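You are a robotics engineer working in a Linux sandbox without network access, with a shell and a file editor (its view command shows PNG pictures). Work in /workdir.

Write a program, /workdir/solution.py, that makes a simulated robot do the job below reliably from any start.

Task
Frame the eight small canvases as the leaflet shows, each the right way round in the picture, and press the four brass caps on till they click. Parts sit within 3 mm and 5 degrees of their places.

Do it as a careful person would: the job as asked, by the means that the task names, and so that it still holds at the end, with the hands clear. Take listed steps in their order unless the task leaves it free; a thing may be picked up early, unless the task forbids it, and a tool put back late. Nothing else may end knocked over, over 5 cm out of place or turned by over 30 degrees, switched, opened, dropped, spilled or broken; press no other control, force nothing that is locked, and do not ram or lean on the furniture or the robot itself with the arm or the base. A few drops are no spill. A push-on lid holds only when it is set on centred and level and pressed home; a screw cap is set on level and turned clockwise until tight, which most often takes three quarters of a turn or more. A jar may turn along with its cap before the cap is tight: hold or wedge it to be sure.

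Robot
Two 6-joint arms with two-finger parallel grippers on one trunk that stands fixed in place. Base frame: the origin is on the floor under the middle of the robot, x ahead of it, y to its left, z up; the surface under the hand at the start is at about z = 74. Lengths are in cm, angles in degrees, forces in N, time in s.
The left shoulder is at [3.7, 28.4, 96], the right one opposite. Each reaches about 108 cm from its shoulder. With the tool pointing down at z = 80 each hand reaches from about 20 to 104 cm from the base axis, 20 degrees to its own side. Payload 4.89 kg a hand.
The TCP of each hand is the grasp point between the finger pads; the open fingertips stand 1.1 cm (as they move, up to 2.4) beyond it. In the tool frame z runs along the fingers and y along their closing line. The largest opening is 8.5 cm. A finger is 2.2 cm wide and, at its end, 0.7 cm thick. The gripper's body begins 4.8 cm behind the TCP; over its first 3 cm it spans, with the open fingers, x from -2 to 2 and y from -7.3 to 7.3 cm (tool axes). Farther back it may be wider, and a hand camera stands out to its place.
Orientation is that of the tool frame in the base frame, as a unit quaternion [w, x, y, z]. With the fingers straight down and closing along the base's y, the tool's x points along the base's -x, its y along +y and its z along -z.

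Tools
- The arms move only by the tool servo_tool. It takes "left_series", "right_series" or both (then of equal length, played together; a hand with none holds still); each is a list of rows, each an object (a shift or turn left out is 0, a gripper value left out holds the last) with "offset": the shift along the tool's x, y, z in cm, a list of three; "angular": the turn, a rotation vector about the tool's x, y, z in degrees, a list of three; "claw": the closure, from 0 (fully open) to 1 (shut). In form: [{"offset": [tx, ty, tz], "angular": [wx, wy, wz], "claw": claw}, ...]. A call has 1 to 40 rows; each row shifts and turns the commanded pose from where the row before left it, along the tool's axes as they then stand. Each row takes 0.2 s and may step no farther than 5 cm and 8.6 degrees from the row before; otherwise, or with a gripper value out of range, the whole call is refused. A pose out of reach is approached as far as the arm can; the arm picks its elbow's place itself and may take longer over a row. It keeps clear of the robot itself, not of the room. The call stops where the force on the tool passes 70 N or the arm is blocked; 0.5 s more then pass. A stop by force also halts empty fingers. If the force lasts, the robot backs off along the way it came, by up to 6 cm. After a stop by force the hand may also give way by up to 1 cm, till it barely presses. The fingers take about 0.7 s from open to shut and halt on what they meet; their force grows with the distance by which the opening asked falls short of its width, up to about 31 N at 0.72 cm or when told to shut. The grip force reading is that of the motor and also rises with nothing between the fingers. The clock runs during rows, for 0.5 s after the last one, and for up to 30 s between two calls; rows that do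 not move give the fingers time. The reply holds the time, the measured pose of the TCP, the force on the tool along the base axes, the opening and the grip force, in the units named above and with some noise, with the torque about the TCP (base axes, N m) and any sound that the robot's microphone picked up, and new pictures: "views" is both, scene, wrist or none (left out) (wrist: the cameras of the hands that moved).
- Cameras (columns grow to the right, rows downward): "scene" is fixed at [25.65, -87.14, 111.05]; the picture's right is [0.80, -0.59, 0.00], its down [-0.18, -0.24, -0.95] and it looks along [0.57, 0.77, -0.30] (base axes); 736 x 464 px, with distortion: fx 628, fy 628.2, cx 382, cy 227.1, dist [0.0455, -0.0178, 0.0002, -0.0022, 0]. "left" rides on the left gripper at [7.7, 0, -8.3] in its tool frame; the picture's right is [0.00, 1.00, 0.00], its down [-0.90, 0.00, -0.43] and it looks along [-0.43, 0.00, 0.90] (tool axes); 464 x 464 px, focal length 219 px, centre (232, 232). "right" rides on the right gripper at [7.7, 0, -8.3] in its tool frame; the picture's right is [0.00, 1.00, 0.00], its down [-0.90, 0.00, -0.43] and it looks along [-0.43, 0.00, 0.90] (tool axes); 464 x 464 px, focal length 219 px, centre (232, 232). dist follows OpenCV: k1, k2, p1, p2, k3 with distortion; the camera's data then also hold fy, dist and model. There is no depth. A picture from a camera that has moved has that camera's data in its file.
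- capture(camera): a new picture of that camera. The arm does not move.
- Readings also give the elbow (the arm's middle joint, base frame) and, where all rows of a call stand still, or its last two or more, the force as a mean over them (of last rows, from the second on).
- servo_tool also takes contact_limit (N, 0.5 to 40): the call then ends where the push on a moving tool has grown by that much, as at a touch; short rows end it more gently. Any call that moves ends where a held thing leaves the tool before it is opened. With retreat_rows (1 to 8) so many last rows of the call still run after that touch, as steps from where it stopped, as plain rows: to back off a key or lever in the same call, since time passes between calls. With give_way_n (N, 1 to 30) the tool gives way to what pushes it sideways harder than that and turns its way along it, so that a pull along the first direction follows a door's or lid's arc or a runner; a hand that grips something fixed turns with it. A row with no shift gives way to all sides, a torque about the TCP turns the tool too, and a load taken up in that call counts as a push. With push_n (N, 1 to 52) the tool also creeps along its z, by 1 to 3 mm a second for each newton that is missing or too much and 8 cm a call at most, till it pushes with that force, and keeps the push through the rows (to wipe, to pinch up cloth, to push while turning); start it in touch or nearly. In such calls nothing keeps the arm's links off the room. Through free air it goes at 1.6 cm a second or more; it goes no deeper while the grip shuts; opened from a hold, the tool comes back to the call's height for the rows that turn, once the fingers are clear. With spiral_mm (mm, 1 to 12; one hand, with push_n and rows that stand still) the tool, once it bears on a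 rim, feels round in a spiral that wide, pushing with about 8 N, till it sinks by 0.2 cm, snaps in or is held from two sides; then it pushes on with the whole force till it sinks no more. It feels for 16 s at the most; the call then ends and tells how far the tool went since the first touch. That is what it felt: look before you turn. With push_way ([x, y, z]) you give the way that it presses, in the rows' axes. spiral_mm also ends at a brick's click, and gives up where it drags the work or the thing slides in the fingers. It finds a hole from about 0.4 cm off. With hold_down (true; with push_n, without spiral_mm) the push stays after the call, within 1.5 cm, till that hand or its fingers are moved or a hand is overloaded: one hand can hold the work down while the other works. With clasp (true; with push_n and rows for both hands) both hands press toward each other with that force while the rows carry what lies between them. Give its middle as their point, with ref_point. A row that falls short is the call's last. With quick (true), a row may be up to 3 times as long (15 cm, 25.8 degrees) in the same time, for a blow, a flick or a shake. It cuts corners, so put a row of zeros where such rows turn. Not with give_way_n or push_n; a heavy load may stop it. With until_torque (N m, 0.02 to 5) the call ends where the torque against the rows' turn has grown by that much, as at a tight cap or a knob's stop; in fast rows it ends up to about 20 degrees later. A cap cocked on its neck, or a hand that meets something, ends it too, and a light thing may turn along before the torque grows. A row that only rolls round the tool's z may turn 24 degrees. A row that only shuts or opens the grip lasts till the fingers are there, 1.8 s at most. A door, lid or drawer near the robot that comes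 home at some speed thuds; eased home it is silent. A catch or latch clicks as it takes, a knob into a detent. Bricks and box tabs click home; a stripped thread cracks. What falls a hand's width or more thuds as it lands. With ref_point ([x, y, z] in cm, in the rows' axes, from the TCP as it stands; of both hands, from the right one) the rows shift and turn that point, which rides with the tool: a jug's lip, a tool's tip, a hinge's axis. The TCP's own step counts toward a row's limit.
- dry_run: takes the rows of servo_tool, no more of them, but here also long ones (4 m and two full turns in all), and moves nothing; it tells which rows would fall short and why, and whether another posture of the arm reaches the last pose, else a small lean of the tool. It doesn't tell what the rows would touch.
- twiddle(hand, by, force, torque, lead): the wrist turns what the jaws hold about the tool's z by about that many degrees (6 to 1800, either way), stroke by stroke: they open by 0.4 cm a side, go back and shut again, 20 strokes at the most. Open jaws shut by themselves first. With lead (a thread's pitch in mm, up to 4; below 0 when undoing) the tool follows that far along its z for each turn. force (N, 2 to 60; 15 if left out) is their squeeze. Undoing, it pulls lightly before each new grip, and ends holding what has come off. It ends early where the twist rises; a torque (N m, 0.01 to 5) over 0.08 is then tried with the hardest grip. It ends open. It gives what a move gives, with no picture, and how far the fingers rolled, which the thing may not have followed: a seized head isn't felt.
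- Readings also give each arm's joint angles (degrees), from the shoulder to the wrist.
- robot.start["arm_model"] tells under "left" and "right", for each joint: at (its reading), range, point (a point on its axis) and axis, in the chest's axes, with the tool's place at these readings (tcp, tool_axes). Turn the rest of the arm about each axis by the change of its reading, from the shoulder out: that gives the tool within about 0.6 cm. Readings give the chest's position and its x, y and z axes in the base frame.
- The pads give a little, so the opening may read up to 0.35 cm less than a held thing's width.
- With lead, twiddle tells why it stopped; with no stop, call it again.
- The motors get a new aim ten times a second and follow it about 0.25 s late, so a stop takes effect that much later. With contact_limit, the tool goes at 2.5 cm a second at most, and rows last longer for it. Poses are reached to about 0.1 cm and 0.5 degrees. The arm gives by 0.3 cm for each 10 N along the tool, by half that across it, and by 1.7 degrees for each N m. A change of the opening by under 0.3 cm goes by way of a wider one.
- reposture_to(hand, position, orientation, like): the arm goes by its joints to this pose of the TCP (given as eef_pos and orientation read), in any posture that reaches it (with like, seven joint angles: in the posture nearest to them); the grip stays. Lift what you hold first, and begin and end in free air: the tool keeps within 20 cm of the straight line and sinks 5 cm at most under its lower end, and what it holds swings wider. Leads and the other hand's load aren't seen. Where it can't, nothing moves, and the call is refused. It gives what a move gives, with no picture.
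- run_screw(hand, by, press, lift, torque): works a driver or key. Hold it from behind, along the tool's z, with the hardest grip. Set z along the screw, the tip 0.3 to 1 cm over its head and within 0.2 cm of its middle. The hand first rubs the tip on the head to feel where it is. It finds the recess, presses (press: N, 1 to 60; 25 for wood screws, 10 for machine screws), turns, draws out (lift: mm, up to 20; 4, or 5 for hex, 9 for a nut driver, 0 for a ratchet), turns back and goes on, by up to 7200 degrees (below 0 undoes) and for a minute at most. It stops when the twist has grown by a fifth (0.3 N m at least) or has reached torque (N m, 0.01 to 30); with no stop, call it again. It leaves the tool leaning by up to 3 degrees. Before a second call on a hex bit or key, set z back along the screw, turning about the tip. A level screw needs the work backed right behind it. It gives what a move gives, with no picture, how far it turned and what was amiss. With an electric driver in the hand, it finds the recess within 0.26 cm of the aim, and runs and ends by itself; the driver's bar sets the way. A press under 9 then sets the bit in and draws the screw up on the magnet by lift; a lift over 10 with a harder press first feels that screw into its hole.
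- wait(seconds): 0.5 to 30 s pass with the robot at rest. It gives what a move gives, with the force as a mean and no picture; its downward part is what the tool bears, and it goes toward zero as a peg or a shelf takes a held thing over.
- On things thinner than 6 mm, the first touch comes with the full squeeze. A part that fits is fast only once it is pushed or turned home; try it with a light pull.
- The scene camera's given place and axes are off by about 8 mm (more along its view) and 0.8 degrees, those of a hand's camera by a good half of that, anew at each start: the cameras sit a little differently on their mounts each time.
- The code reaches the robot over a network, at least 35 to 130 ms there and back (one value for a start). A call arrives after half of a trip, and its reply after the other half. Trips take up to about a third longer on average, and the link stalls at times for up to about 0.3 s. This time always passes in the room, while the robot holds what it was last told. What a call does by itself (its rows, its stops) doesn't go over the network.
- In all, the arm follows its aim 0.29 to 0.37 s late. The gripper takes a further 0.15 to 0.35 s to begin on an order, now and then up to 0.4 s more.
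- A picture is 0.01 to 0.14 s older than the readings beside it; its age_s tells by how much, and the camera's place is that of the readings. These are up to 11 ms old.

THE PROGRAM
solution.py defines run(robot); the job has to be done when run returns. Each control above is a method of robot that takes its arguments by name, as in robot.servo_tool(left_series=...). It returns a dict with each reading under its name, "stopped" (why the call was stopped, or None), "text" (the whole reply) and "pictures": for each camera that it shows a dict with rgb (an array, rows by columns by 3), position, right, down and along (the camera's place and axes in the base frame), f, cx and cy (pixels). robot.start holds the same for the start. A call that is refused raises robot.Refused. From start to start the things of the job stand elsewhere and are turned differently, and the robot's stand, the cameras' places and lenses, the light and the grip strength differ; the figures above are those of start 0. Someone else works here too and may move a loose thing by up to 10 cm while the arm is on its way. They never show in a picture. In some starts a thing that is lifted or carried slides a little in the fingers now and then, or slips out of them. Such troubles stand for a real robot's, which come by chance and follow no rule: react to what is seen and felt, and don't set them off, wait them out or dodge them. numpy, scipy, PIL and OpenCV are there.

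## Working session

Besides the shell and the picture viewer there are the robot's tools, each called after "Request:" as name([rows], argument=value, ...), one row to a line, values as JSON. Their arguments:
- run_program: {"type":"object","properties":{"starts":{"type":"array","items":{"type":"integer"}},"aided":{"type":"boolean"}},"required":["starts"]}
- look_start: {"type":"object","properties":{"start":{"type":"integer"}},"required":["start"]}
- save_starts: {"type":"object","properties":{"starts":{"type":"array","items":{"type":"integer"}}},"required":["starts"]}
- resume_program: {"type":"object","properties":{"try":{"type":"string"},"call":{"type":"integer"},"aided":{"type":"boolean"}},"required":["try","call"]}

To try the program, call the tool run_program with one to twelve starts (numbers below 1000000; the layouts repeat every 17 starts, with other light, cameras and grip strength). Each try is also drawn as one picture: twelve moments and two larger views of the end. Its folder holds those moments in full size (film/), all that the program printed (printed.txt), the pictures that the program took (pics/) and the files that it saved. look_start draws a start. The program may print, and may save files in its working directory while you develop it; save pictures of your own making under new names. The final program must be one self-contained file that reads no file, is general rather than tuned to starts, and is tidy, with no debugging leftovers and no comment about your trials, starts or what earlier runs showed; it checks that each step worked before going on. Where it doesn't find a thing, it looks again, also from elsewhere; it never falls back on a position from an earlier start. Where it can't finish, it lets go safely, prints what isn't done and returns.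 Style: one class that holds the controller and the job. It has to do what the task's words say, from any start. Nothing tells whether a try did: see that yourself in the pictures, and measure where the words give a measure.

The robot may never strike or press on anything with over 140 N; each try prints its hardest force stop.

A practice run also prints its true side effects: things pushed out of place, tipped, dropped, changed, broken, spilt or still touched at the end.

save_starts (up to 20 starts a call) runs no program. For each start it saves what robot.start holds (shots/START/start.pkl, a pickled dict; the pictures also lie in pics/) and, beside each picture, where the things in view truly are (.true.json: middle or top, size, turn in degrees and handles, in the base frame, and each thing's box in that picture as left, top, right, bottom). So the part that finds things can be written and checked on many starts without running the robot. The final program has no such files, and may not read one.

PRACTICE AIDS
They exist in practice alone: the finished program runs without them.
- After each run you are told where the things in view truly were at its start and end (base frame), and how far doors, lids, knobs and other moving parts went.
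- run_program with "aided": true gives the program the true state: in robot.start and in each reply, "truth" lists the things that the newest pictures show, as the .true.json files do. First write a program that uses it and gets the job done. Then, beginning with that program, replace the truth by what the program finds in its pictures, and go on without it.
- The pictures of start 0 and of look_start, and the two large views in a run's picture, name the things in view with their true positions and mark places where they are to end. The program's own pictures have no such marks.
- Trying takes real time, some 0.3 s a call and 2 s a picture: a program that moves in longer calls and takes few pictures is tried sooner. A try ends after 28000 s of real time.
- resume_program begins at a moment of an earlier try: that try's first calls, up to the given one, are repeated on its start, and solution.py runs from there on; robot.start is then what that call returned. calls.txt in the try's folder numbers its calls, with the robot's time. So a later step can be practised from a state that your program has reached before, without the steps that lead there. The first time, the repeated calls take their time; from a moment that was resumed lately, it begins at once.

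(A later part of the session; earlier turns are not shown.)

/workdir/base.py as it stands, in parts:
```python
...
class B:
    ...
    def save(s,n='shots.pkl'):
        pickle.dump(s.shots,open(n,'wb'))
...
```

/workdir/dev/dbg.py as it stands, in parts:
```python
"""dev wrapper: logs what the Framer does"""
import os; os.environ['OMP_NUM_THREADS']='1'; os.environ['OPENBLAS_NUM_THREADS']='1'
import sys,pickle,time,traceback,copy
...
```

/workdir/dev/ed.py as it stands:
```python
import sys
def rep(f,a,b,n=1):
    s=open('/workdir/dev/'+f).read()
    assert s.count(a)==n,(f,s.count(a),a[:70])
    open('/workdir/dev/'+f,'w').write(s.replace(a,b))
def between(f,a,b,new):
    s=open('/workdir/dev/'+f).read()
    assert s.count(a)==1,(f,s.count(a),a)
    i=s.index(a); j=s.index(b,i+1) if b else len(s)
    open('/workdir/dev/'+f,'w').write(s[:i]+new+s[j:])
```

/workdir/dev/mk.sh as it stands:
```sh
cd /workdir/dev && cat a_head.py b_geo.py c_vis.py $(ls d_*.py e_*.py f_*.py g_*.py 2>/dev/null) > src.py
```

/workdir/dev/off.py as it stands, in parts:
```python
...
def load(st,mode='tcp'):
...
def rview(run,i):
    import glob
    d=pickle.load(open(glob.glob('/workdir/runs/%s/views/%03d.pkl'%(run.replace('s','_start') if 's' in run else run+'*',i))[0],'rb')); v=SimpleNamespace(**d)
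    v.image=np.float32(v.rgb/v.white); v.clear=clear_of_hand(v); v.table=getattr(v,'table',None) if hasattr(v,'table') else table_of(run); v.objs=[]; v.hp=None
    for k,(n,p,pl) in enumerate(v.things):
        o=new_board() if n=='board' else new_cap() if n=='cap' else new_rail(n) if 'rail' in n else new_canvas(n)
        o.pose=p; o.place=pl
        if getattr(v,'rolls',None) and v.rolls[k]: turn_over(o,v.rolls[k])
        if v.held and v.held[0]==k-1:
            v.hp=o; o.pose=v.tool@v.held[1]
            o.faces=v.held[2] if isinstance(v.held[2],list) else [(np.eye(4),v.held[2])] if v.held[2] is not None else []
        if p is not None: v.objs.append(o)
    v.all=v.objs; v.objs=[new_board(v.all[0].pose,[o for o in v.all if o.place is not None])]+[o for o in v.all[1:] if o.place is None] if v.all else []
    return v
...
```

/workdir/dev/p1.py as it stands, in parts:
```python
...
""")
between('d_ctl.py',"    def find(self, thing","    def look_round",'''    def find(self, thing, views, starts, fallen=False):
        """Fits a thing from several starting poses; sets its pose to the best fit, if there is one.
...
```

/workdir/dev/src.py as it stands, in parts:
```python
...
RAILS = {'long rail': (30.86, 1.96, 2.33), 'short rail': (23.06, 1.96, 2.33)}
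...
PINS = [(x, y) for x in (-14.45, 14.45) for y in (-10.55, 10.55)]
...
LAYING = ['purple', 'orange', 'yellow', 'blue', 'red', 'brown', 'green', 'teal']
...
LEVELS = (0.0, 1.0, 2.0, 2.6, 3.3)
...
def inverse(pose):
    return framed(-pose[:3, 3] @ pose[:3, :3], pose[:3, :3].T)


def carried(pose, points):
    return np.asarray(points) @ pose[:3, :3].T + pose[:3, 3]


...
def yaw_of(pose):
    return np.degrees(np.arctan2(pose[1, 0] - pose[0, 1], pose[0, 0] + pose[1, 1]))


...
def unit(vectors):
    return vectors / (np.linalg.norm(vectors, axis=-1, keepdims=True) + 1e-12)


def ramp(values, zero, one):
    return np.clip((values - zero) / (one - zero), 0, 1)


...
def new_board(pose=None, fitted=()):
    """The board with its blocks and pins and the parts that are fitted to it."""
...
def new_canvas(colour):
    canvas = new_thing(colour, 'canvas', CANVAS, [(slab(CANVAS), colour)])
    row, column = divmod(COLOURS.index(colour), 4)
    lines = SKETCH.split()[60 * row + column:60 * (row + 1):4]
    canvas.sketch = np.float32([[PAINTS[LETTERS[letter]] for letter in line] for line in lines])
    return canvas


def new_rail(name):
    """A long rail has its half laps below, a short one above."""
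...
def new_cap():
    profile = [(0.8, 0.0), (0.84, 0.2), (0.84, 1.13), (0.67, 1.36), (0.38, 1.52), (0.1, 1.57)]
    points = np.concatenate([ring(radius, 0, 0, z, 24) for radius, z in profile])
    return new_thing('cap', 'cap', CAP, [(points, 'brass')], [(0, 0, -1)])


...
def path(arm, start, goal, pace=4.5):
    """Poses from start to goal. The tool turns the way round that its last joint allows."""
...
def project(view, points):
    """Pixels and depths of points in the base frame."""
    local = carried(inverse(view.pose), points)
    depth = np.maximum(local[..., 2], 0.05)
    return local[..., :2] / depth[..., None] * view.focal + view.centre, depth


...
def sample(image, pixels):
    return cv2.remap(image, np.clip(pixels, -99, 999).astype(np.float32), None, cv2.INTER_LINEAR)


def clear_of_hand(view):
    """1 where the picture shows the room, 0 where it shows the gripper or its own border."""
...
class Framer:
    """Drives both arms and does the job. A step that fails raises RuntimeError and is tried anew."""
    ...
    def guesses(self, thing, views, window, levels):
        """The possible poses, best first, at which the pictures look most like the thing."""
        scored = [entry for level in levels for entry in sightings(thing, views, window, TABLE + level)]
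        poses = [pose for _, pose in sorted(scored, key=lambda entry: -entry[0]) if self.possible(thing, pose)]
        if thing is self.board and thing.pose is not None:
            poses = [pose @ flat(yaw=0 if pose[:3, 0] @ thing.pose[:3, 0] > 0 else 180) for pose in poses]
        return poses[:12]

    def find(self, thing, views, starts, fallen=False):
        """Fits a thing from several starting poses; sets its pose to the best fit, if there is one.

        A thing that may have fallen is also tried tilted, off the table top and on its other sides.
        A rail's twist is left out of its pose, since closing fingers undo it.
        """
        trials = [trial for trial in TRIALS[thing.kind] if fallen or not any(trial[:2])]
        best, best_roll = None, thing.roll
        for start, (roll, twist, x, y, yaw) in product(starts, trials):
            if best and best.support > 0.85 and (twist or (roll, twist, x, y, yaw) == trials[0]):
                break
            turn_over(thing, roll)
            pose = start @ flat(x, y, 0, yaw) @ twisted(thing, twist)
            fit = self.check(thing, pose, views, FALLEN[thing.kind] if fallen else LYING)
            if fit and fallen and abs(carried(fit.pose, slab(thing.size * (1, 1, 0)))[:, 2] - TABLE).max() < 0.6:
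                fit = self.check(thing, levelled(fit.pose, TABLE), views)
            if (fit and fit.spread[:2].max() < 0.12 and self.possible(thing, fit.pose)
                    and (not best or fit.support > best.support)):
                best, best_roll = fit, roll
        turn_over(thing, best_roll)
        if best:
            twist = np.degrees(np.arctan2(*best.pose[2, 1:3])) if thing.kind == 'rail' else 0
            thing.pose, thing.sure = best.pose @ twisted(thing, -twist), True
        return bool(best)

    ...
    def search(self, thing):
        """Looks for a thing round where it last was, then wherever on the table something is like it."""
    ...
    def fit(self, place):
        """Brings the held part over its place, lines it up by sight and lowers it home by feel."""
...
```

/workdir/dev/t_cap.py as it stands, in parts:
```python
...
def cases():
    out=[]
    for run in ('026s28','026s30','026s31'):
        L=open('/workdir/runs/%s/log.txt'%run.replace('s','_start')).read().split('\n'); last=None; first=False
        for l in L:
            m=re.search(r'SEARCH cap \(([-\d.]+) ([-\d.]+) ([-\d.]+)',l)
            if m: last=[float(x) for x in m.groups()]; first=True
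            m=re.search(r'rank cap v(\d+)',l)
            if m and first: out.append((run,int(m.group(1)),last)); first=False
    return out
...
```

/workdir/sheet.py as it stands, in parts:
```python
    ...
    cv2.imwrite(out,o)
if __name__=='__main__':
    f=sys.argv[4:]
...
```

View /workdir/v/s87.png

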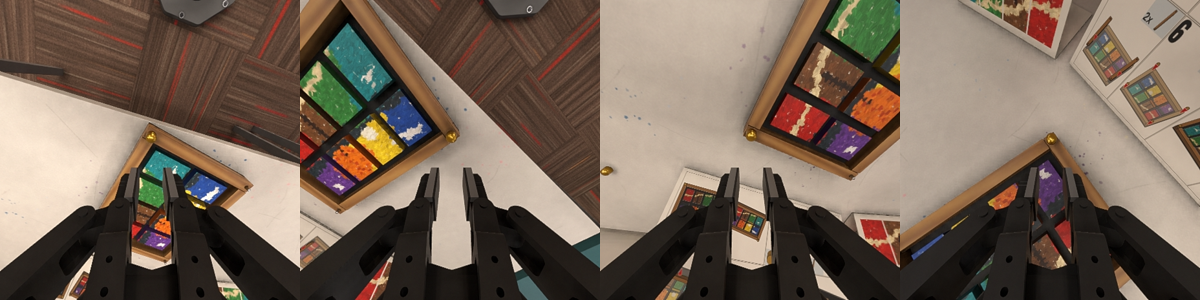

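```bash
cd /workdir/dev && sed -n '/^def new_thing/,/^def new_board/p;/^def new_cap/,/^def grips/p' b_geo.py c_vis.py | head -120; cat c_vis.py
```

```text
def new_thing(name, kind, size, solids, holes=(), screens=()):
    """A thing made of convex solids, each given as (corner points, paint).

    Holes are (x, z, facing) of their rims in the first solid. Screens are further solids whose
    edges are not used to find the thing.
    """
    ridges = [(ridge_points(points), index) for index, (points, _) in enumerate(solids)]
    for x, z, facing in holes:
        out = ring(1.0, 0, 0, 0, 24)
        up = np.tile((0, 0, facing), (24, 1))
        ridges.append((np.stack([(x, 0, z) + 0.385 * out, np.cross(up, out), up, -up - 0.01 * out], 1), -1))
    solids = [*solids, *screens]
    return SimpleNamespace(
        name=name, kind=kind, size=np.array(size), solids=solids,
        pose=None, roll=0, sure=False, place=None, faces=[], troubles=0,
        skin=np.concatenate([skin_points(points.min(0), points.max(0)) for points, _ in solids]),
        low=np.array([points.min(0) for points, _ in solids]),
        high=np.array([points.max(0) for points, _ in solids]),
        paints=np.array([PAINTS[paint] for _, paint in solids]),
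        ridges=np.concatenate([rows for rows, _ in ridges]),
        owners=np.concatenate([np.full(len(rows), index) for rows, index in ridges]))


def new_board(pose=None, fitted=()):
def new_cap():
    profile = [(0.8, 0.0), (0.84, 0.2), (0.84, 1.13), (0.67, 1.36), (0.38, 1.52), (0.1, 1.57)]
    points = np.concatenate([ring(radius, 0, 0, z, 24) for radius, z in profile])
    return new_thing('cap', 'cap', CAP, [(points, 'brass')], [(0, 0, -1)])


def turn_over(thing, roll):
    """Lays a model on its foot (0), side (90) or head (180), by a turn about x. Its frame stays level."""
    turn = stepped([0, 0, 0, roll - thing.roll, 0, 0])
    size = abs(carried(turn, thing.size))
    move = flat(z=size[2] / 2) @ turn @ flat(z=-thing.size[2] / 2)
    thing.low, thing.high = np.sort(carried(move, [thing.low, thing.high]), 0)
    thing.skin = carried(move, thing.skin)
    thing.ridges = carried(turn, thing.ridges) + np.outer((1, 0, 0, 0), move[:3, 3])
    thing.size, thing.roll = size, roll


def twisted(thing, angle):
    """The step that turns a thing about its lengthwise middle line."""
    return flat(z=thing.size[2] / 2) @ stepped([0, 0, 0, angle, 0, 0]) @ flat(z=-thing.size[2] / 2)


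def aloft(part):
    """Whether a loose part lies on something other than the table."""
    return part.pose is not None and part.pose[2, 3] > TABLE + 0.3


def tipping(part):
    """The pose, on its edge, from which a part settles a quarter turn nearer to upright."""
    turn = stepped([0, 0, 0, -TIPPING[part.kind], 0, 0])
    return raised(turn, -carried(turn, slab(part.size))[:, 2].min())


# ---------------------------------------------------------------- arm and gripper

def fingertip(gap):
    """How far the fingertips stand beyond the TCP at this opening."""
    return np.sqrt(5.75 ** 2 - (gap / 2 - 0.55) ** 2) - 3.3


def pointing(x, y, z, yaw=0.0, lean=0.0, bank=0.0):
    """A tool pose with the fingers down. At yaw 0 the camera is on the -x side. Lean swings the
    fingertips away from the camera's side, bank swings them along the closing line."""
    return flat(x, y, z, yaw) @ stepped([0, 0, 0, 0, 180 - lean, 0]) @ stepped([0, 0, 0, bank, 0, 0])


def backed(tool, by):
    return tool @ flat(z=-by)


def camera_at(x, y, z, yaw=0.0, lean=0.0):
    """The tool pose that puts the hand's camera at a point."""
    return pointing(x, y, z, yaw, lean) @ inverse(flat(*CAMERA))


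def gripper_boxes(least, most):
    """Low and high corners of boxes round one half of a gripper that opens from least to most."""
    inner, outer, tip = least / 2, most / 2, fingertip(least)
    return np.array([
        [(-1.1, inner, tip - 1.5), (1.1, outer + 0.7, tip)],
        [(-1.1, inner, tip - 4.0), (1.1, outer + 1.5, tip - 1.4)],
        [(-2.0, 0.0, -4.8), (2.0, min(outer + 4.0, 7.3), tip - 4.2)],
        [(-2.0, 0.0, -7.8), (2.0, 7.3, -4.8)],
        [(-4.5, 0.0, -26.0), (4.5, 5.0, -7.0)],
        [(4.0, 0.0, -12.0), (10.6, 2.8, -7.0)]]).transpose(1, 0, 2)


def distance_to_boxes(points, low, high):
    """The least distance from any of the points to any of the boxes; below 0 if one is inside."""
    if not len(points):
        return np.inf
    beyond = np.maximum(low[:, None] - points, points - high[:, None])
    return (np.linalg.norm(np.maximum(beyond, 0), axis=2) + np.minimum(beyond.max(2), 0)).min()


def arm_measures(start, hand):
    """The few lengths of an arm that decide what it can reach."""
    model = start['arm_model'][hand]
    points, normal = np.array(model['point']), np.array(model['axis'][1])
    tcp = np.array(model['tcp'])
    along = unit(tcp - points[6])
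    wrist = tcp + along * ((points[5] - tcp) @ along)

    def apart(a, b):
        return np.linalg.norm(np.cross(a - b, normal))

    return SimpleNamespace(
        base=points[0] + start['chest position'], side=(wrist - points[0]) @ normal,
        span=apart(points[1], points[3]) + apart(points[3], points[4]),
        link=apart(points[4], wrist), tool=np.linalg.norm(tcp - wrist))


def posture(arm, tool):
    """The reach to spare, the heading of the arm's plane and the last joint's angle."""
    along = tool[:3, 2]
    wrist = tool[:3, 3] - arm.tool * along - arm.base


# ---------------------------------------------------------------- pictures

def project(view, points):
    """Pixels and depths of points in the base frame."""
    local = carried(inverse(view.pose), points)
    depth = np.maximum(local[..., 2], 0.05)
    return local[..., :2] / depth[..., None] * view.focal + view.centre, depth


def rays_through(view, pixels):
    """Base-frame rays of unit depth."""
    local = np.concatenate([(pixels - view.centre) / view.focal, np.ones_like(pixels[..., :1])], -1)
    return local @ view.pose[:3, :3].T


def sample(image, pixels):
    return cv2.remap(image, np.clip(pixels, -99, 999).astype(np.float32), None, cv2.INTER_LINEAR)


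def clear_of_hand(view):
    """1 where the picture shows the room, 0 where it shows the gripper or its own border."""
    mask = np.zeros(view.image.shape[:2], np.float32)
    mask[2:385, 2:-2] = 1
    half, tip = view.gap / 2, fingertip(view.gap)
    pad = corners((-1.2, half - 0.04, tip - 4.2), (1.2, half + 1.6, tip + 0.15))
    links = np.r_[corners((-1.7, half, tip - 4.3), (1.7, 7.3, tip - 4.1)),
                  corners((-1.7, min(half, 0.45 + half / 2), -5.0), (1.7, 7.3, -4.8))]
    for points, side in product((pad, links), (-1, 1)):
        pixels = project(view, carried(view.tool, points * (1, side, 1)))[0]
        cv2.fillConvexPoly(mask, cv2.convexHull(np.int32(pixels.round())), 0)
    return mask


def cast(view, pixels, things, own, owners):
    """Depth and paint of what is seen at each pixel, looking through that pixel's own solid.

    Beyond the table the paint is unknown.
    """
    eye, rays = view.pose[:3, 3], rays_through(view, pixels)
    ground = eye + rays * (TABLE - eye[2]) / rays[:, 2:]
    depth = np.full(len(rays), np.inf)
    paint = np.where(margins(view.table, ground)[:, None] > 0.3, PAINTS['table'], np.nan)
    for thing in things:
        start = carried(inverse(thing.pose), eye)
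        way = rays @ thing.pose[:3, :3] + 1e-9
        first, second = (thing.low[:, None] - start) / way, (thing.high[:, None] - start) / way
        enter, leave = np.minimum(first, second).max(2), np.maximum(first, second).min(2)
        enter[(enter > leave) | (enter < 0)] = np.inf
        if thing is own:
            enter[owners, np.arange(len(rays))] = np.inf
        nearer = enter.min(0) < depth
        depth[nearer] = enter.min(0)[nearer]
        paint[nearer] = thing.paints[enter.argmin(0)[nearer]]
    return depth, paint


def outline(view, thing, others):
    """The thing's visible outline: points, pixels, outward normals and expected colour steps."""
    eye = view.pose[:3, 3]
    points = carried(thing.pose, thing.ridges[:, 0])
    along, first, second = (thing.ridges[:, 1:] @ thing.pose[:3, :3].T).transpose(1, 0, 2)
    sight = points - eye
    pixels, depth = project(view, points)
    keep = ((sight * first).sum(1) * (sight * second).sum(1) < 0) & (depth > 2)
    keep &= (thing.owners >= 0) | ((unit(sight) * first).sum(1) < -0.45)
    keep &= sample(view.clear, pixels[None])[0] > 0.99
    points, pixels, depth, along, first, second, sight, owners = (
        values[keep] for values in (points, pixels, depth, along, first, second, sight, thing.owners))
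    if not len(points):
        return points, pixels, pixels, points
    across = np.cross(along, sight)
    across *= np.sign((across * (first + second)).sum(1))[:, None]
    normals = unit((across @ view.pose[:3, :3])[:, :2])
    in_hole = owners < 0
    owners = np.maximum(owners, 0)
    hits = [cast(view, pixels + out * normals, [thing] + others, thing, owners) for out in (0.0, 1.0, 3.5, -3.5)]
    behind = np.where(in_hole[:, None], HOLES.get(thing.kind, 0), hits[1][1])
    steps = behind - thing.paints[owners]
    keep = (hits[0][0] > depth - 0.15) & (hits[3][0] > depth - 1.5)
    keep &= np.linalg.norm(steps, axis=1) > 0.15
    keep &= in_hole | (hits[1][1] == hits[2][1]).all(1)
    keep &= (sample(view.clear, np.array([pixels - 3 * normals, pixels + 3 * normals])) > 0.99).all(0)
    shade = (~in_hole * steps.mean(1))[:, None]
    steps = np.stack([steps - share * shade for share in SHADE_IGNORED[thing.kind]], 1)
    return points[keep], pixels[keep], normals[keep], unit(steps[keep])


def edge_offsets(view, pixels, normals, steps, reach):
    """How far along its normal each expected edge really lies, and how strong it is."""
    out = np.arange(-reach - 2.25, reach + 2.3, 0.5)
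    lines = pixels[:, None] + normals[:, None] * out[:, None]
    sideways = (normals[:, ::-1] * (1, -1))[:, None]
    profile = sum(sample(view.image, lines + k * sideways) for k in (-1, 0, 1)) / 3
    clear = sample(view.clear, lines) > 0.99
    rise = np.einsum('nkc,nsc->nks', profile[:, 3:] - profile[:, :-3], steps).max(2)
    rise *= clear[:, 3:] & clear[:, :-3]
    out = (out[3:] + out[:-3]) / 2
    peak = (rise * np.exp(-0.5 * (out / reach) ** 2) * (abs(out) <= reach)).argmax(1)
    strength = rise[np.arange(len(rise)), peak]
    weight = np.maximum(rise - 0.5 * strength[:, None], 0) * (abs(out - out[peak, None]) <= 1.5)
    return (weight @ out) / (weight.sum(1) + 1e-9), strength


def pixel_slopes(view, pose, points, normals):
    """How a thing's points move along normals in the picture with its pose and the camera's."""
    local = carried(inverse(view.pose), points)
    slope = np.c_[normals, -(normals * local[:, :2]).sum(1) / local[:, 2]] * view.focal / local[:, 2:]
    own_slope = slope @ view.pose[:3, :3].T @ pose[:3, :3]
    return np.c_[own_slope, np.radians(np.cross(carried(inverse(pose), points), own_slope)),
                 -slope, -np.radians(np.cross(local, slope))]


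def edge_terms(view, thing, others, reach):
    """Offsets of a thing's outline in a picture, with their weights and slopes."""
    points, pixels, normals, steps = outline(view, thing, others)
    if not len(points):
        return np.zeros(0), np.zeros(0), np.zeros((0, 12))
    offsets, strength = edge_offsets(view, pixels, normals, steps, reach)
    weights = ramp(strength / CLEAR_EDGE[thing.kind], 0.3, 1)
    return offsets, weights, pixel_slopes(view, thing.pose, points, normals)


def face_points(cells):
    """The points of a canvas's face at (column, row) of a grid of 1 mm cells."""
    return np.insert((cells - (25, 37.5)) * (0.1, -0.1), 2, CANVAS[2], axis=-1)


def face_seen(view, pose, margin=0):
    """A canvas's face as the picture shows it at this pose, and where it is in clear view."""
    cells = np.dstack(np.meshgrid(np.arange(-margin, 51.0 + margin), np.arange(-margin, 76.0 + margin)))
    pixels = project(view, carried(pose, face_points(cells)))[0]
    return np.log(np.maximum(sample(view.image, pixels), 0) + 0.15), sample(view.clear, pixels) > 0.99


def brush_terms(view, thing, others, reach):
    """Offsets of patches of known brushwork in a picture, with their weights and slopes."""
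    reach, patches = int(reach), []
    for place, (known, known_clear) in thing.faces:
        pose = thing.pose @ place
        seen, clear = face_seen(view, pose, reach)
        known, seen = (face - cv2.GaussianBlur(face, (0, 0), 2.5) for face in (known, seen))
        cells = np.array(list(product(range(3, 36, 8), range(3, 61, 7))))
        points = carried(pose, face_points(cells + 6))
        pixels, depths = project(view, points)
        hidden = cast(view, pixels, [thing] + others, None, None)[0] < depths - 0.6
        for (column, row), point in zip(cells[~hidden], points[~hidden]):
            patch = np.s_[row:row + 13, column:column + 13]
            if known_clear[patch].all() and clear[reach:, reach:][patch].all():
                around = seen[row:row + 13 + 2 * reach, column:column + 13 + 2 * reach]
                patches.append((point, pose[:3, :2] * (0.1, -0.1), known[patch], around))
    points, found, scores = [], [], []
    for point, cell, known, around in patches[::len(patches) // 64 + 1]:
        match = cv2.matchTemplate(around, known, cv2.TM_CCOEFF_NORMED)
        _, score, _, peak = cv2.minMaxLoc(cv2.resize(match, None, fx=5, fy=5, interpolation=cv2.INTER_LANCZOS4))
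        points.append(point)
        found.append(point + cell @ ((np.array(peak) - 2) / 5 - reach))
        scores.append(score)
    points, found = np.reshape(points, (-1, 3)), np.reshape(found, (-1, 3))
    offsets = project(view, found)[0] - project(view, points)[0]
    slopes = pixel_slopes(view, thing.pose, points.repeat(2, 0), np.tile(np.eye(2), (len(points), 1)))
    return offsets.ravel(), ramp(np.repeat(scores, 2), 0.4, 0.7), slopes


def robust_step(offsets, weights, slopes, reach, drift, slack):
    """One Gauss-Newton step that discounts stray edges and keeps the drift within the slack.

    The slack is one amount for each unknown, or rows that each are a likely motion.
    """
    motions = np.diag(slack) if slack.ndim == 1 else slack
    prior = np.linalg.inv(motions.T @ motions + 1e-8 * np.eye(len(drift)))
    step = np.zeros(len(drift))
    for scale in (1.0, 0.5, 0.25, 0.25):
        trust = weights / (1 + ((offsets - slopes @ step) / (scale * reach)) ** 2) ** 2
        normal = slopes.T @ (slopes * trust[:, None]) + prior
        step = np.linalg.solve(normal, slopes.T @ (trust * offsets) - prior @ drift)
    return step, np.sqrt(np.diag(np.linalg.inv(normal)))


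def fit_model(thing, start, views, others, slack, reaches, terms_of=edge_terms):
    """Moves a model from a starting pose till it matches the pictures.

    The result tells the pose, which share of what should be visible was found (support), how
    many points should be visible (seen) and how uncertain the pose remains (spread).
    """
    model = copy(thing)
    model.pose = start
    for reach in reaches:
        terms = [terms_of(view, model, others, reach) for view in views]
        offsets, weights, slopes = (np.concatenate(values) for values in zip(*terms))
        step, spread = robust_step(offsets, weights, slopes[:, :6], reach,
                                   step_between(start, model.pose), slack)
        model.pose = model.pose @ stepped(step)
    allowed = np.maximum(1.2, 0.07 * np.linalg.norm(slopes[:, :3], axis=1))
    found = (abs(offsets - slopes[:, :6] @ step) < allowed) & (weights > 0.3)
    share = found.sum() / max(len(found), 1)
    ways = unit(slopes[:, :2])
    sides = [sign * ways[:, axis] > 0.8 for axis in (0, 1) for sign in (-1, 1)]
    worst = min([found[side].mean() for side in sides if side.sum() >= 6], default=share)
    return SimpleNamespace(pose=model.pose, support=(share + worst) / 2, seen=len(found), spread=spread)


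def resemblance(canvas, pose, view):
    """How well the face seen at a pose matches the canvas's share of the sketch, up to 1."""
    face, clear = face_seen(view, pose)
    clear = np.pad(np.float32(clear[2:-2, 2:-2]), 2)[..., None]

    def pattern(logs):
        fine, coarse = (cv2.GaussianBlur(logs * clear, (0, 0), width)
                        / (cv2.GaussianBlur(clear, (0, 0), width)[..., None] + 1e-6) for width in (2.5, 12))
        return unit(((fine - coarse) * clear).ravel())

    return pattern(face) @ pattern(np.log(cv2.resize(canvas.sketch, face.shape[1::-1]) + 0.15))


def likeness(image, kind):
    """What a search for this kind of thing looks at: -1 to 1, or the hues for a canvas."""
    red, green, blue = image.transpose(2, 0, 1)
    if kind == 'canvas':
        return np.dstack([red - green, (red + green) / 2 - blue, 0.5 * (image.mean(2) - 0.6)])
    if kind == 'board':
        return 2 * ramp(image.min(2), 0.65, 0.45) - 1
    hue = (green - blue) / np.maximum(red - blue, 0.02)
    hue_fits = ramp(hue, 0.5, 0.6) if kind == 'cap' else ramp(hue, 0.25, 0.35) * ramp(hue, 0.8, 0.7)
    return 2 * ramp((red - blue) / (red + 0.1), 0.17, 0.3) * hue_fits - 1


def top_view(views, kind, grid, heights):
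    """Likeness on a level grid: the least over the heights, mostly from the nearest pictures."""
    total, weights = 0.0, 1e-6
    for view in views:
        image = np.float32(likeness(view.image, kind))
        pixels = [project(view, grid + (0, 0, height))[0] for height in heights]
        clear = np.min([sample(view.clear, layer) for layer in pixels], 0) > 0.99
        weight = (clear * (30 / np.linalg.norm(grid - view.pose[:3, 3], axis=2)) ** 8)[..., None]
        total = total + weight * np.atleast_3d(np.min([sample(image, layer) for layer in pixels], 0))
        weights = weights + weight
    return np.float32(total / weights)


def level_grid(window, cell, level):
    (x0, x1), (y0, y1) = window
    return np.dstack(np.meshgrid(np.arange(x0, x1, cell), np.arange(y0, y1, cell), [level], indexing='ij'))


def sightings(thing, views, window, level):
    """Scores and poses on a level at which the pictures look most like the thing."""
    length, width, height = thing.size
    cell = 0.25 if thing.kind == 'cap' else 0.5
    grid = level_grid(window, cell, level)
    heights = [height] if thing.kind == 'canvas' else [0.2, height / 2, height - 0.2]
    top = top_view(views, thing.kind, grid, heights)
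    top[margins(views[0].table, grid.reshape(-1, 3)).reshape(top.shape[:2]) < -1] = 0
    span = np.ceil((np.hypot(length, width) / 2 + 1) / cell) * cell
    around = level_grid([(-span, span + cell / 2)] * 2, cell, 0.0)
    yaws = {'cap': [0], 'canvas': range(0, 360, 10)}.get(thing.kind, range(0, 180, 2))
    scores = []
    for yaw in yaws:
        x, y, _ = carried(flat(yaw=-yaw), around).transpose(2, 0, 1)
        beyond = np.maximum(abs(x) - length / 2, abs(y) - width / 2)
        if thing.kind == 'cap':
            beyond = np.hypot(x, y) - length / 2
        inside, border = np.float32(beyond < -0.1), np.float32((beyond > 0.3) & (beyond < 1.2))
        if thing.kind == 'canvas':
            cells = np.dstack([(x / length + 0.5) * 10 - 0.5, (0.5 - y / width) * 15 - 0.5])
            hues = sample(likeness(thing.sketch, 'canvas'), np.clip(cells, 0, (9, 14))) * inside[..., None]
            match = sum(cv2.filter2D(top[..., k], -1, hues[..., k], borderType=0) for k in range(3))
            power = cv2.filter2D(np.square(top).sum(2), -1, inside, borderType=0)
            scores.append(2 * match / (power + np.square(hues).sum()))
        else:
            stress = np.where(abs(x) > length / 2 - 1.2, 0.6 * length / width, 1.0).clip(1)
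            kernel = sum(sign * stress * area / (stress * area).sum()
                         for sign, area in ((1, inside), (-1, border)))
            scores.append(cv2.filter2D(top, -1, kernel / 2, borderType=0))
    best, turn = np.max(scores, 0), np.argmax(scores, 0)
    peaks = np.argwhere((best >= cv2.dilate(best, np.ones((7, 7)))) & (best > 0.3))
    return [(best[peak], flat(*grid[peak], yaws[turn[peak]])) for peak in map(tuple, peaks)]


def table_outline(views):
    """The sides of the largest white, level area, taken from its near half: its back merges with the wall."""
    grid = level_grid(ROOM, 0.5, TABLE)
    white = np.uint8(top_view(views, 'board', grid, [0.0])[..., 0] < -0.5)
    white = cv2.morphologyEx(white, cv2.MORPH_OPEN, np.ones((3, 3)))
    contours, _ = cv2.findContours(white, cv2.RETR_EXTERNAL, cv2.CHAIN_APPROX_NONE)
    columns, rows = max(contours, key=cv2.contourArea)[:, 0].T
    points = np.float32(grid[rows, columns, :2][rows < len(grid) / 2])
    sides = ConvexHull(cv2.boxPoints(cv2.minAreaRect(points))).equations
    sides[sides[:, 0].argmax()] = (1, 0, -ROOM[0][1])
    return sides


def standing_points(views):
    """Points well above the table on which three neighbouring pictures agree: the leaflets."""
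    patch = np.dstack(np.meshgrid(np.arange(-4.0, 5), np.arange(-4.0, 5))).reshape(-1, 2)
    depths = 1 / np.linspace(1 / 18, 1 / 62, 150)
    found = [np.zeros((0, 3))]
    for view in views:
        grey = view.image.mean(2)
        pixels = cv2.goodFeaturesToTrack(grey, 250, 0.03, 5, mask=cv2.erode(np.uint8(view.clear), np.ones((9, 9))))
        if pixels is None:
            continue
        wanted = sample(grey, pixels + patch)
        wanted = unit(wanted - wanted.mean(1, keepdims=True))
        points = view.pose[:3, 3] + rays_through(view, pixels) * depths[:, None]
        scores = []
        for other in sorted(views, key=lambda v: np.linalg.norm(v.pose[:3, 3] - view.pose[:3, 3]))[1:5]:
            there = project(other, points)[0]
            seen = sample(other.image.mean(2), (there[:, :, None] + patch).reshape(len(points), -1, 2))
            seen = seen.reshape(*points.shape[:2], -1)
            match = np.einsum('ndp,np->nd', unit(seen - seen.mean(2, keepdims=True)), wanted)
            match = cv2.dilate(np.float32(match), np.ones((1, 3)))
            scores.append(match * (sample(other.clear, there) > 0.99))
        agreed = np.sort(scores, 0)[-2]
        found.append(points[np.arange(len(points)), agreed.argmax(1)][agreed.max(1) > 0.75])
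    points = np.concatenate(found)
    points = points[points[:, 2] > TABLE + 3]
    return points[cKDTree(points).query_ball_point(points, 2.5, return_length=True) >= 4]
```

```bash
cd /workdir/dev && cat > capset.py <<'EOF'
"""index of all logged views that show a truly known cap lying flat or on its side"""
import sys,pickle,glob,numpy as np
sys.path.insert(0,'/workdir/dev')
from src import *
out=[]
for f in sorted(glob.glob('/workdir/runs/0[23]*/views/*.pkl')):
    try: v=pickle.load(open(f,'rb'))
    except Exception: continue
    for t in v.get('truth') or []:
        if 'cap' in t['name']:
            c=np.array(t['centre']); p=carried(inverse(v['pose']),c)
            if p[2]>3:
                uv=p[:2]/p[2]*v['focal']+v['centre']
                if 20<uv[0]<444 and 20<uv[1]<444 and np.linalg.norm(p)<30:
                    out.append((f,t['centre'],t['tilt'],t['yaw'],float(np.linalg.norm(p)),uv,v.get('held') is not None))
pickle.dump(out,open('/tmp/capset.pkl','wb'))
from collections import Counter
print(Counter((int(round(o[2]/90)*90),int(o[4]//5*5)) for o in out))
print(Counter(o[0].split('/')[3] for o in out if o[2]>150))
EOF
time python capset.py
```

```text
Counter({(0, 25): 1373, (0, 20): 1147, (0, 15): 459, (0, 10): 444, (90, 20): 108, (90, 15): 35, (180, 20): 32, (90, 25): 23, (90, 10): 20, (180, 15): 11, (0, 5): 8, (180, 10): 6, (90, 5): 2, (180, 25): 2})
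Counter({'038_start63': 22, '021_start15': 12, '020_start13': 8, '021_start3': 6, '030_start47': 3})
real	0m17.788s
user	0m3.995s
sys	0m4.412s
```

```bash
cd /workdir/dev && cat > capshow.py <<'EOF'
import sys,pickle,numpy as np,random
sys.path.insert(0,'/workdir/dev')
from src import *
from PIL import Image,ImageDraw
S=pickle.load(open('/tmp/capset.pkl','rb')); random.seed(1)
ups=sorted([o for o in S if o[2]>150],key=lambda o:(o[6],o[4]))
rest=[o for o in S if o[2]<20 and o[1][2]<75.2]
sel=ups[:48]+random.sample([o for o in rest if o[4]<16 and not o[6]],24)+random.sample([o for o in rest if 16<o[4]<25 and not o[6]],24)+ups[48:]+random.sample([o for o in S if o[2]<20 and o[6] and o[4]<13.5],9)
W=110
sheet=Image.new('RGB',(W*12,W*((len(sel)+11)//12)))
for i,o in enumerate(sel):
    v=pickle.load(open(o[0],'rb')); r=1.5*219/o[4]; u,w=o[5]+.5
    im=Image.fromarray(v['rgb']).transform((W,W),Image.EXTENT,(u-r,w-r,u+r,w+r),Image.BICUBIC)
    ImageDraw.Draw(im).text((2,2),'t%d d%d%s'%(o[2],o[4],' H' if o[6] else ''),fill=(255,0,0))
    sheet.paste(im,(i%12*W,i//12*W))
sheet.save('/workdir/v/caps_ud.png')
EOF
python capshow.py
```

```text
(no output)
```

View /workdir/v/caps_ud.png

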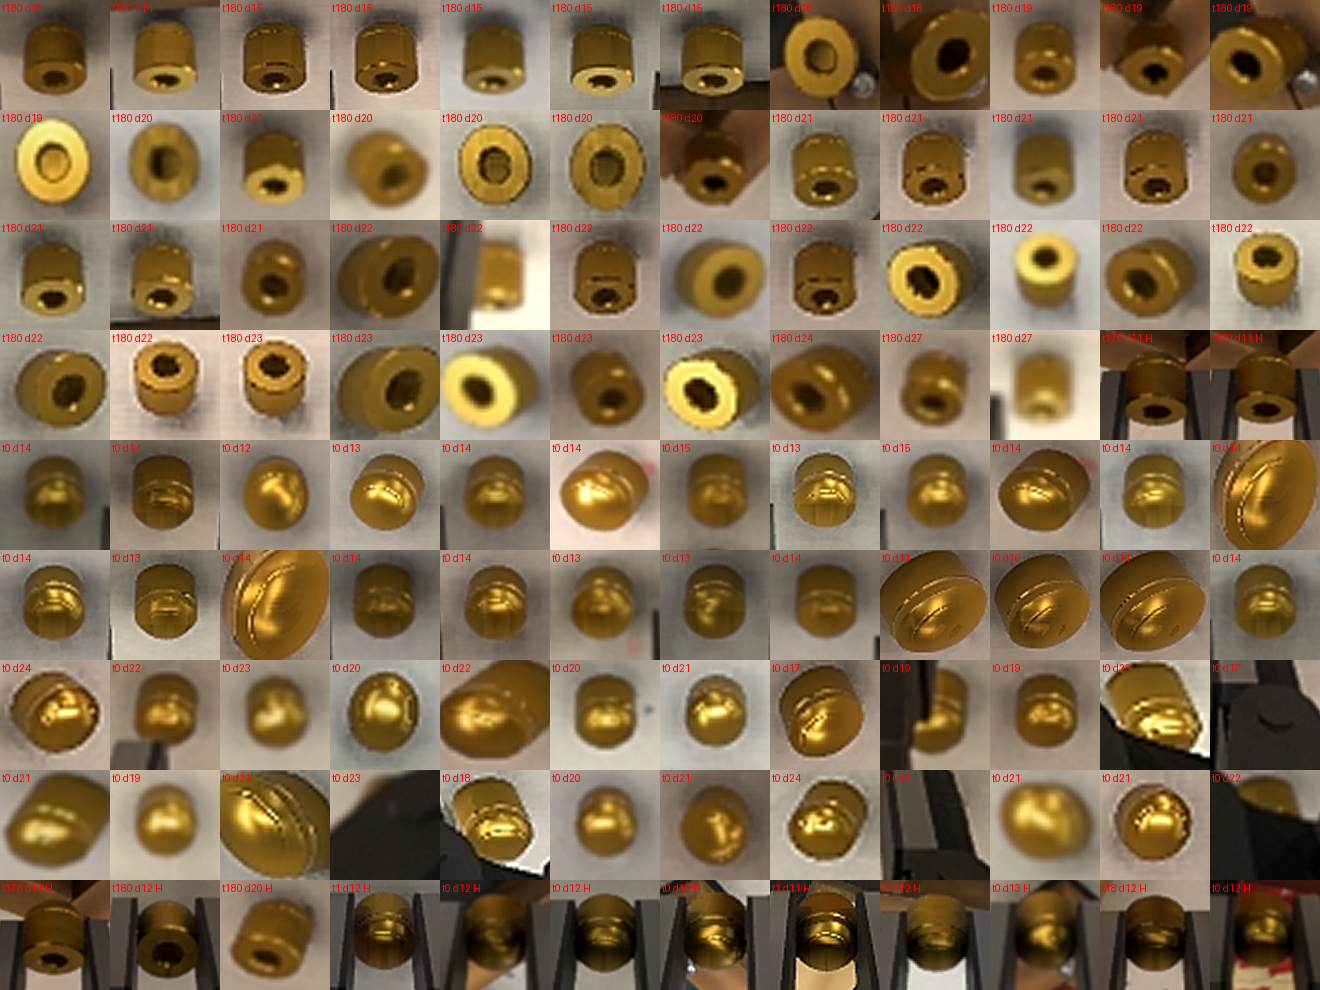

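```bash
cd /workdir/dev && python - <<'EOF'
from ed import *
rep('c_vis.py','''def likeness(image, kind):''','''def hollowness(cap, pose, views):
    """From -1 to 1: how far the pictures show a dark hole where a cap at this pose has its own."""
    rim = cap.ridges[cap.owners < 0]
    points, facing = carried(pose, rim[:, 0]), pose[:3, :3] @ rim[0, 2]
    middle, votes = points.mean(0), []
    for view in views:
        pixels = project(view, middle + np.multiply.outer((0.6, 1.55), points - middle))[0]
        if unit(view.pose[:3, 3] - middle) @ facing > 0.45 and sample(view.clear, pixels).min() > 0.99:
            inner, outer = sample(view.image, pixels)[..., 0]
            votes.append(2 * ramp(inner.mean() / (np.percentile(outer, 25) + 1e-6), 1.1, 0.7) - 1)
    return sum(votes) / max(len(votes), 2)


def likeness(image, kind):''')
rep('d_ctl.py','''            if (fit and fit.spread[:2].max() < 0.12''','''            if fit and fallen and thing.kind == 'cap':
                fit.support += 0.3 * hollowness(thing, fit.pose, views)
            if (fit and fit.spread[:2].max() < 0.12''')
EOF
sh mk.sh; cat > capeval.py <<'EOF'
import os; os.environ['OMP_NUM_THREADS']='1'; os.environ['OPENBLAS_NUM_THREADS']='1'
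import sys,pickle,glob,re,numpy as np
sys.path.insert(0,'/workdir/dev')
import src
from src import *
from multiprocessing import Pool
H=src.hollowness
def load(f):
    d=pickle.load(open(f,'rb')); v=SimpleNamespace(**d); v.image=np.float32(d['rgb'])/d['white']; v.clear=clear_of_hand(v); return v
def world(v,c):
    F=Framer.__new__(Framer); F.table=v.table
    F.parts=[new_canvas(k) for k in LAYING]+[new_rail(n) for n in RAILS for _ in range(2)]+[new_cap() for _ in PINS]
    for p,(n,pose,place) in zip(F.parts,v.things[1:]): p.pose,p.place=pose,place
    F.board=new_board(v.things[0][1],[p for p in F.parts if p.place is not None])
    cap=min((p for p in F.parts if p.kind=='cap' and p.place is None and p.pose is not None),key=lambda p:np.linalg.norm(p.pose[:2,3]-c))
    return F,cap
def case(a):
    d,i,c=a
    try:
        views=[load(f'{d}/views/{k:03d}.pkl') for k in range(i,i+3)]
        out=[]
        for h in (lambda *a:0,H):
            src.hollowness=h
            F,cap=world(views[0],c); x,y=cap.pose[:2,3]
            ok=F.find(cap,views,F.guesses(cap,views,((x-16,x+16),(y-16,y+16)),LEVELS)+[cap.pose],True)
            T=[t for v in views for t in v.truth or [] if 'cap' in t['name']]
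            t=min(T,key=lambda t:np.linalg.norm(np.array(t['centre'][:2])-cap.pose[:2,3]),default=None)
            e=np.linalg.norm(np.array(t['centre'][:2])-cap.pose[:2,3]) if t else 99
            out.append('%s r%d y%.0f z%.1f e%.1f'%(ok,cap.roll,yaw_of(cap.pose),cap.pose[2,3],e))
        return '%s v%d | %s | %s | %s'%(d.split('/')[-1],i,out[0],'same' if out[0]==out[1] else out[1],'true t%d y%d'%(t['tilt'],t['yaw']) if e<2 else '?')
    except Exception as e: return '%s v%d %r'%(d,i,e)
if __name__=='__main__':
    cases=[]
    for f in sorted(glob.glob('/workdir/runs/0[234]*/log.txt')):
        c=None
        for l in open(f):
            m=re.search(r'SEARCH cap \(([-\d.]+) ([-\d.]+)',l)
            if m: c=np.array([float(m[1]),float(m[2])])
            m=re.search(r'rank cap v(\d+)',l)
            if m and c is not None and os.path.exists(f[:-8]+'/views/%03d.pkl'%int(m[1])): cases.append((f[:-8],int(m[1]),c)); c=None
    with Pool(4) as p:
        for r in p.map(case,cases): print(r)
EOF
time python capeval.py
```

```text
020_start13 v22 | True r0 y-0 z74.0 e0.0 | same | true t0 y-103
020_start13 v25 | True r0 y3 z74.0 e0.1 | same | true t0 y27
020_start13 v28 | True r0 y-2 z74.0 e0.0 | same | true t0 y-29
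020_start14 v22 | True r0 y-2 z74.0 e0.0 | same | true t0 y-88
020_start14 v25 | True r0 y-1 z74.0 e6.1 | same | ?
020_start14 v28 | True r0 y6 z74.0 e0.1 | same | true t0 y122
020_start14 v36 | True r0 y-0 z74.0 e0.0 | same | true t0 y-86
021_start15 v49 | True r180 y-5 z74.0 e0.1 | same | true t180 y6
021_start15 v55 | True r90 y179 z74.0 e0.1 | same | true t90 y180
021_start15 v61 | True r180 y6 z74.0 e0.1 | same | true t180 y16
021_start15 v67 | True r90 y-179 z74.0 e0.1 | same | true t90 y-178
021_start15 v73 | True r0 y-7 z74.0 e0.0 | same | true t0 y166
021_start3 v49 | True r90 y0 z74.0 e0.0 | same | true t90 y0
021_start3 v55 | True r180 y-7 z74.0 e0.0 | same | true t180 y-37
021_start3 v61 | True r90 y179 z74.0 e0.1 | same | true t90 y180
021_start3 v66 | True r90 y105 z74.0 e0.1 | same | true t90 y106
021_start3 v72 | True r0 y11 z74.0 e0.0 | same | true t0 y158
023_start21 v121 | False r0 y29 z77.1 e0.5 | same | true t0 y-29
023_start21 v152 | True r0 y-6 z77.4 e21.3 | same | ?
023_start21 v157 | True r90 y27 z77.1 e0.3 | same | true t0 y73
023_start21 v177 | False r0 y24 z77.4 e21.3 | same | ?
023_start21 v195 | True r0 y-2 z77.5 e21.3 | same | ?
023_start21 v199 | True r0 y3 z77.4 e21.3 | same | ?
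023_start21 v203 | True r0 y3 z77.5 e21.2 | same | ?
023_start21 v207 | True r0 y4 z77.5 e21.2 | same | ?
023_start21 v210 | True r0 y-2 z77.5 e21.2 | same | ?
023_start21 v214 | True r0 y-12 z77.5 e21.3 | same | ?
024_start18 v107 | True r0 y0 z74.0 e0.1 | same | true t0 y53
024_start18 v114 | True r90 y-14 z74.0 e4.6 | same | ?
024_start18 v120 | True r0 y0 z74.0 e25.4 | same | ?
024_start18 v123 | True r0 y-3 z74.0 e25.4 | same | ?
024_start27 v108 | True r90 y178 z74.0 e17.4 | same | ?
024_start27 v115 | True r90 y-91 z74.0 e15.4 | same | ?
024_start27 v121 | True r0 y1 z74.0 e16.6 | same | ?
024_start27 v124 | True r0 y-1 z74.0 e16.6 | same | ?
026_start28 v154 | True r0 y-1 z76.7 e0.1 | same | true t0 y-8
026_start28 v157 | True r0 y-1 z76.6 e0.1 | same | true t0 y-8
026_start28 v162 | True r0 y-5 z74.0 e0.1 | same | true t0 y-25
026_start28 v167 | True r90 y7 z75.3 e0.1 | same | true t0 y-25
026_start28 v170 | True r0 y3 z76.9 e0.0 | same | true t0 y-56
026_start28 v175 | True r0 y-4 z74.0 e0.0 | same | true t0 y-66
026_start28 v180 | True r0 y10 z76.5 e0.1 | same | true t0 y-79
026_start28 v196 | False r0 y-178 z75.3 e10.2 | same | ?
026_start28 v201 | True r90 y-107 z76.4 e0.1 | same | true t0 y-78
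026_start28 v219 | True r0 y4 z74.0 e0.1 | same | true t0 y-5
026_start28 v224 | True r90 y-95 z76.7 e0.1 | same | true t90 y-94
026_start28 v229 | True r90 y-116 z74.0 e0.0 | same | true t90 y-116
026_start28 v235 | True r0 y-1 z74.0 e0.0 | same | true t0 y-105
026_start28 v244 | True r0 y-3 z76.6 e0.1 | True r90 y55 z75.7 e9.2 | ?
026_start28 v263 | True r0 y-7 z76.6 e0.1 | same | true t12 y-12
026_start28 v284 | True r90 y-64 z76.6 e0.2 | same | true t17 y-31
026_start28 v287 | True r0 y0 z76.8 e0.1 | same | true t17 y-31
026_start30 v128 | True r0 y-4 z76.7 e0.1 | same | true t0 y-129
026_start30 v133 | True r0 y-6 z74.0 e0.1 | same | true t0 y-149
026_start30 v138 | True r0 y3 z76.7 e0.1 | same | true t0 y-152
026_start30 v143 | True r0 y13 z74.0 e0.1 | same | true t0 y-159
026_start30 v152 | True r0 y-1 z76.7 e0.0 | same | true t0 y63
026_start30 v157 | True r0 y4 z74.0 e0.1 | same | true t0 y73
026_start30 v162 | True r90 y174 z76.1 e0.1 | same | true t50 y79
026_start30 v165 | True r90 y-18 z76.5 e0.2 | same | true t50 y79
026_start30 v170 | True r0 y-6 z76.6 e8.2 | same | ?
026_start30 v186 | True r90 y171 z76.4 e0.2 | same | true t50 y79
026_start30 v191 | True r0 y-0 z76.7 e0.1 | same | true t0 y-69
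026_start30 v194 | True r0 y-0 z75.5 e2.2 | same | ?
026_start30 v207 | True r90 y-20 z76.5 e0.2 | same | true t0 y-71
026_start31 v145 | True r90 y70 z76.6 e0.1 | same | true t0 y-40
026_start31 v164 | True r90 y-16 z76.4 e0.2 | same | true t0 y-40
026_start31 v169 | True r90 y-95 z76.3 e0.2 | same | true t48 y-36
026_start31 v172 | True r90 y-94 z76.3 e0.2 | same | true t48 y-36
026_start31 v177 | True r0 y6 z74.0 e0.1 | same | true t0 y-34
026_start31 v182 | True r0 y-7 z76.7 e0.0 | same | true t0 y-39
026_start31 v185 | True r0 y0 z76.7 e0.1 | same | true t0 y-39
026_start31 v190 | True r0 y-7 z74.0 e0.1 | same | true t0 y-29
026_start31 v195 | True r90 y-3 z76.1 e0.1 | same | true t47 y-145
026_start31 v214 | True r90 y-35 z76.6 e9.0 | same | ?
026_start31 v219 | True r0 y7 z76.7 e0.0 | same | true t0 y-29
026_start31 v224 | True r0 y-4 z74.0 e0.0 | same | true t0 y-16
026_start31 v233 | True r0 y3 z76.6 e0.0 | same | true t0 y-48
026_start31 v238 | True r0 y-2 z74.0 e0.0 | same | true t0 y-41
026_start31 v243 | True r0 y0 z74.0 e0.1 | same | true t0 y-48
027_start33 v105 | True r0 y-7 z74.0 e0.0 | same | true t0 y-23
027_start33 v110 | True r90 y-64 z74.0 e10.3 | same | ?
027_start33 v120 | True r0 y-5 z74.0 e19.1 | same | ?
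027_start33 v125 | True r0 y3 z74.0 e12.7 | same | ?
027_start33 v130 | True r90 y4 z76.7 e10.0 | same | ?
027_start33 v133 | True r0 y2 z74.0 e4.8 | same | ?
030_start47 v26 | True r90 y1 z74.0 e0.0 | same | true t90 y1
030_start47 v35 | False r0 y180 z74.0 e8.6 | same | ?
030_start56 v26 | True r90 y-152 z74.0 e0.0 | same | true t90 y28
030_start56 v37 | True r90 y-151 z74.0 e0.1 | same | true t90 y-151
030_start56 v44 | True r90 y36 z74.0 e0.1 | same | true t90 y35
030_start56 v54 | True r0 y-6 z74.0 e0.0 | same | true t0 y45
030_start56 v65 | True r90 y-152 z74.0 e26.8 | same | ?
030_start56 v72 | True r90 y-40 z74.0 e34.9 | same | ?
030_start56 v77 | True r90 y-161 z74.0 e26.9 | same | ?
030_start56 v87 | True r0 y3 z74.0 e14.5 | same | ?
030_start56 v98 | True r90 y-151 z74.0 e0.1 | same | true t90 y-151
030_start56 v105 | True r90 y41 z74.0 e0.0 | same | true t90 y39
030_start56 v115 | True r0 y9 z74.0 e0.0 | same | true t0 y75
031_start46 v145 | True r0 y-12 z77.5 e0.1 | same | true t0 y32
031_start46 v150 | True r0 y-2 z74.0 e0.0 | same | true t0 y49
031_start46 v155 | True r0 y-4 z76.6 e0.0 | same | true t0 y3
031_start46 v160 | True r0 y1 z74.0 e0.1 | same | true t0 y-15
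031_start46 v169 | True r0 y-1 z76.7 e0.0 | same | true t0 y94
031_start46 v174 | True r0 y-4 z74.0 e0.0 | same | true t0 y106
031_start46 v179 | True r0 y12 z76.6 e0.0 | same | true t0 y90
031_start46 v184 | True r0 y-8 z74.0 e0.1 | same | true t0 y100
031_start46 v193 | True r0 y-1 z76.7 e20.3 | same | ?
031_start46 v198 | True r0 y-10 z74.0 e16.3 | same | ?
031_start46 v203 | True r90 y-2 z76.4 e17.5 | same | ?
031_start46 v208 | True r0 y-1 z74.0 e11.2 | same | ?
031_start46 v217 | True r0 y6 z76.7 e0.0 | same | true t0 y-140
031_start46 v222 | True r0 y-3 z74.0 e0.0 | same | true t0 y-151
031_start46 v227 | True r90 y-4 z76.2 e0.3 | True r90 y-20 z76.2 e0.3 | true t48 y-130
031_start46 v232 | True r90 y180 z74.0 e0.0 | same | true t90 y-180
031_start46 v238 | True r0 y1 z74.0 e0.1 | same | true t0 y70
031_start57 v125 | True r0 y-5 z76.7 e0.0 | same | true t0 y-31
031_start57 v130 | True r0 y15 z74.0 e0.0 | same | true t0 y-16
031_start57 v135 | True r0 y-5 z76.7 e0.0 | same | true t0 y-21
031_start57 v140 | True r0 y-6 z74.0 e0.0 | same | true t0 y-31
031_start57 v149 | True r0 y1 z76.7 e0.0 | same | true t0 y-84
031_start57 v154 | True r0 y-1 z74.0 e0.0 | same | true t0 y-92
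031_start57 v159 | True r0 y-3 z76.7 e0.1 | same | true t0 y-86
031_start57 v164 | True r0 y-4 z74.0 e0.1 | same | true t0 y-108
031_start57 v173 | True r0 y3 z76.7 e17.2 | same | ?
031_start57 v178 | True r0 y-11 z74.0 e19.4 | same | ?
031_start57 v183 | True r90 y-46 z76.5 e3.8 | same | ?
031_start57 v188 | True r0 y-9 z74.0 e8.9 | same | ?
031_start57 v197 | True r90 y-131 z76.3 e0.1 | same | true t0 y-111
031_start57 v202 | True r0 y16 z74.0 e0.0 | same | true t0 y-100
031_start57 v207 | True r90 y-178 z76.7 e0.0 | same | true t90 y-179
031_start57 v212 | True r90 y179 z74.0 e0.1 | same | true t90 y-179
031_start57 v218 | True r0 y1 z74.0 e0.0 | same | true t0 y75
038_start33 v103 | True r0 y4 z74.0 e0.1 | same | true t0 y-49
038_start63 v107 | True r0 y-0 z74.0 e0.1 | True r180 y-5 z74.0 e0.0 | true t180 y128
038_start63 v121 | True r180 y6 z77.5 e0.0 | same | true t180 y166
038_start63 v126 | True r180 y-2 z74.0 e0.0 | same | true t180 y140
038_start63 v132 | True r90 y1 z74.0 e0.1 | same | true t90 y-180
038_start63 v138 | True r0 y-5 z74.0 e0.0 | same | true t0 y175
038_start70 v89 | True r0 y4 z74.0 e0.0 | same | true t0 y-144
real	5m11.899s
user	9m41.891s
sys	0m5.045s
```

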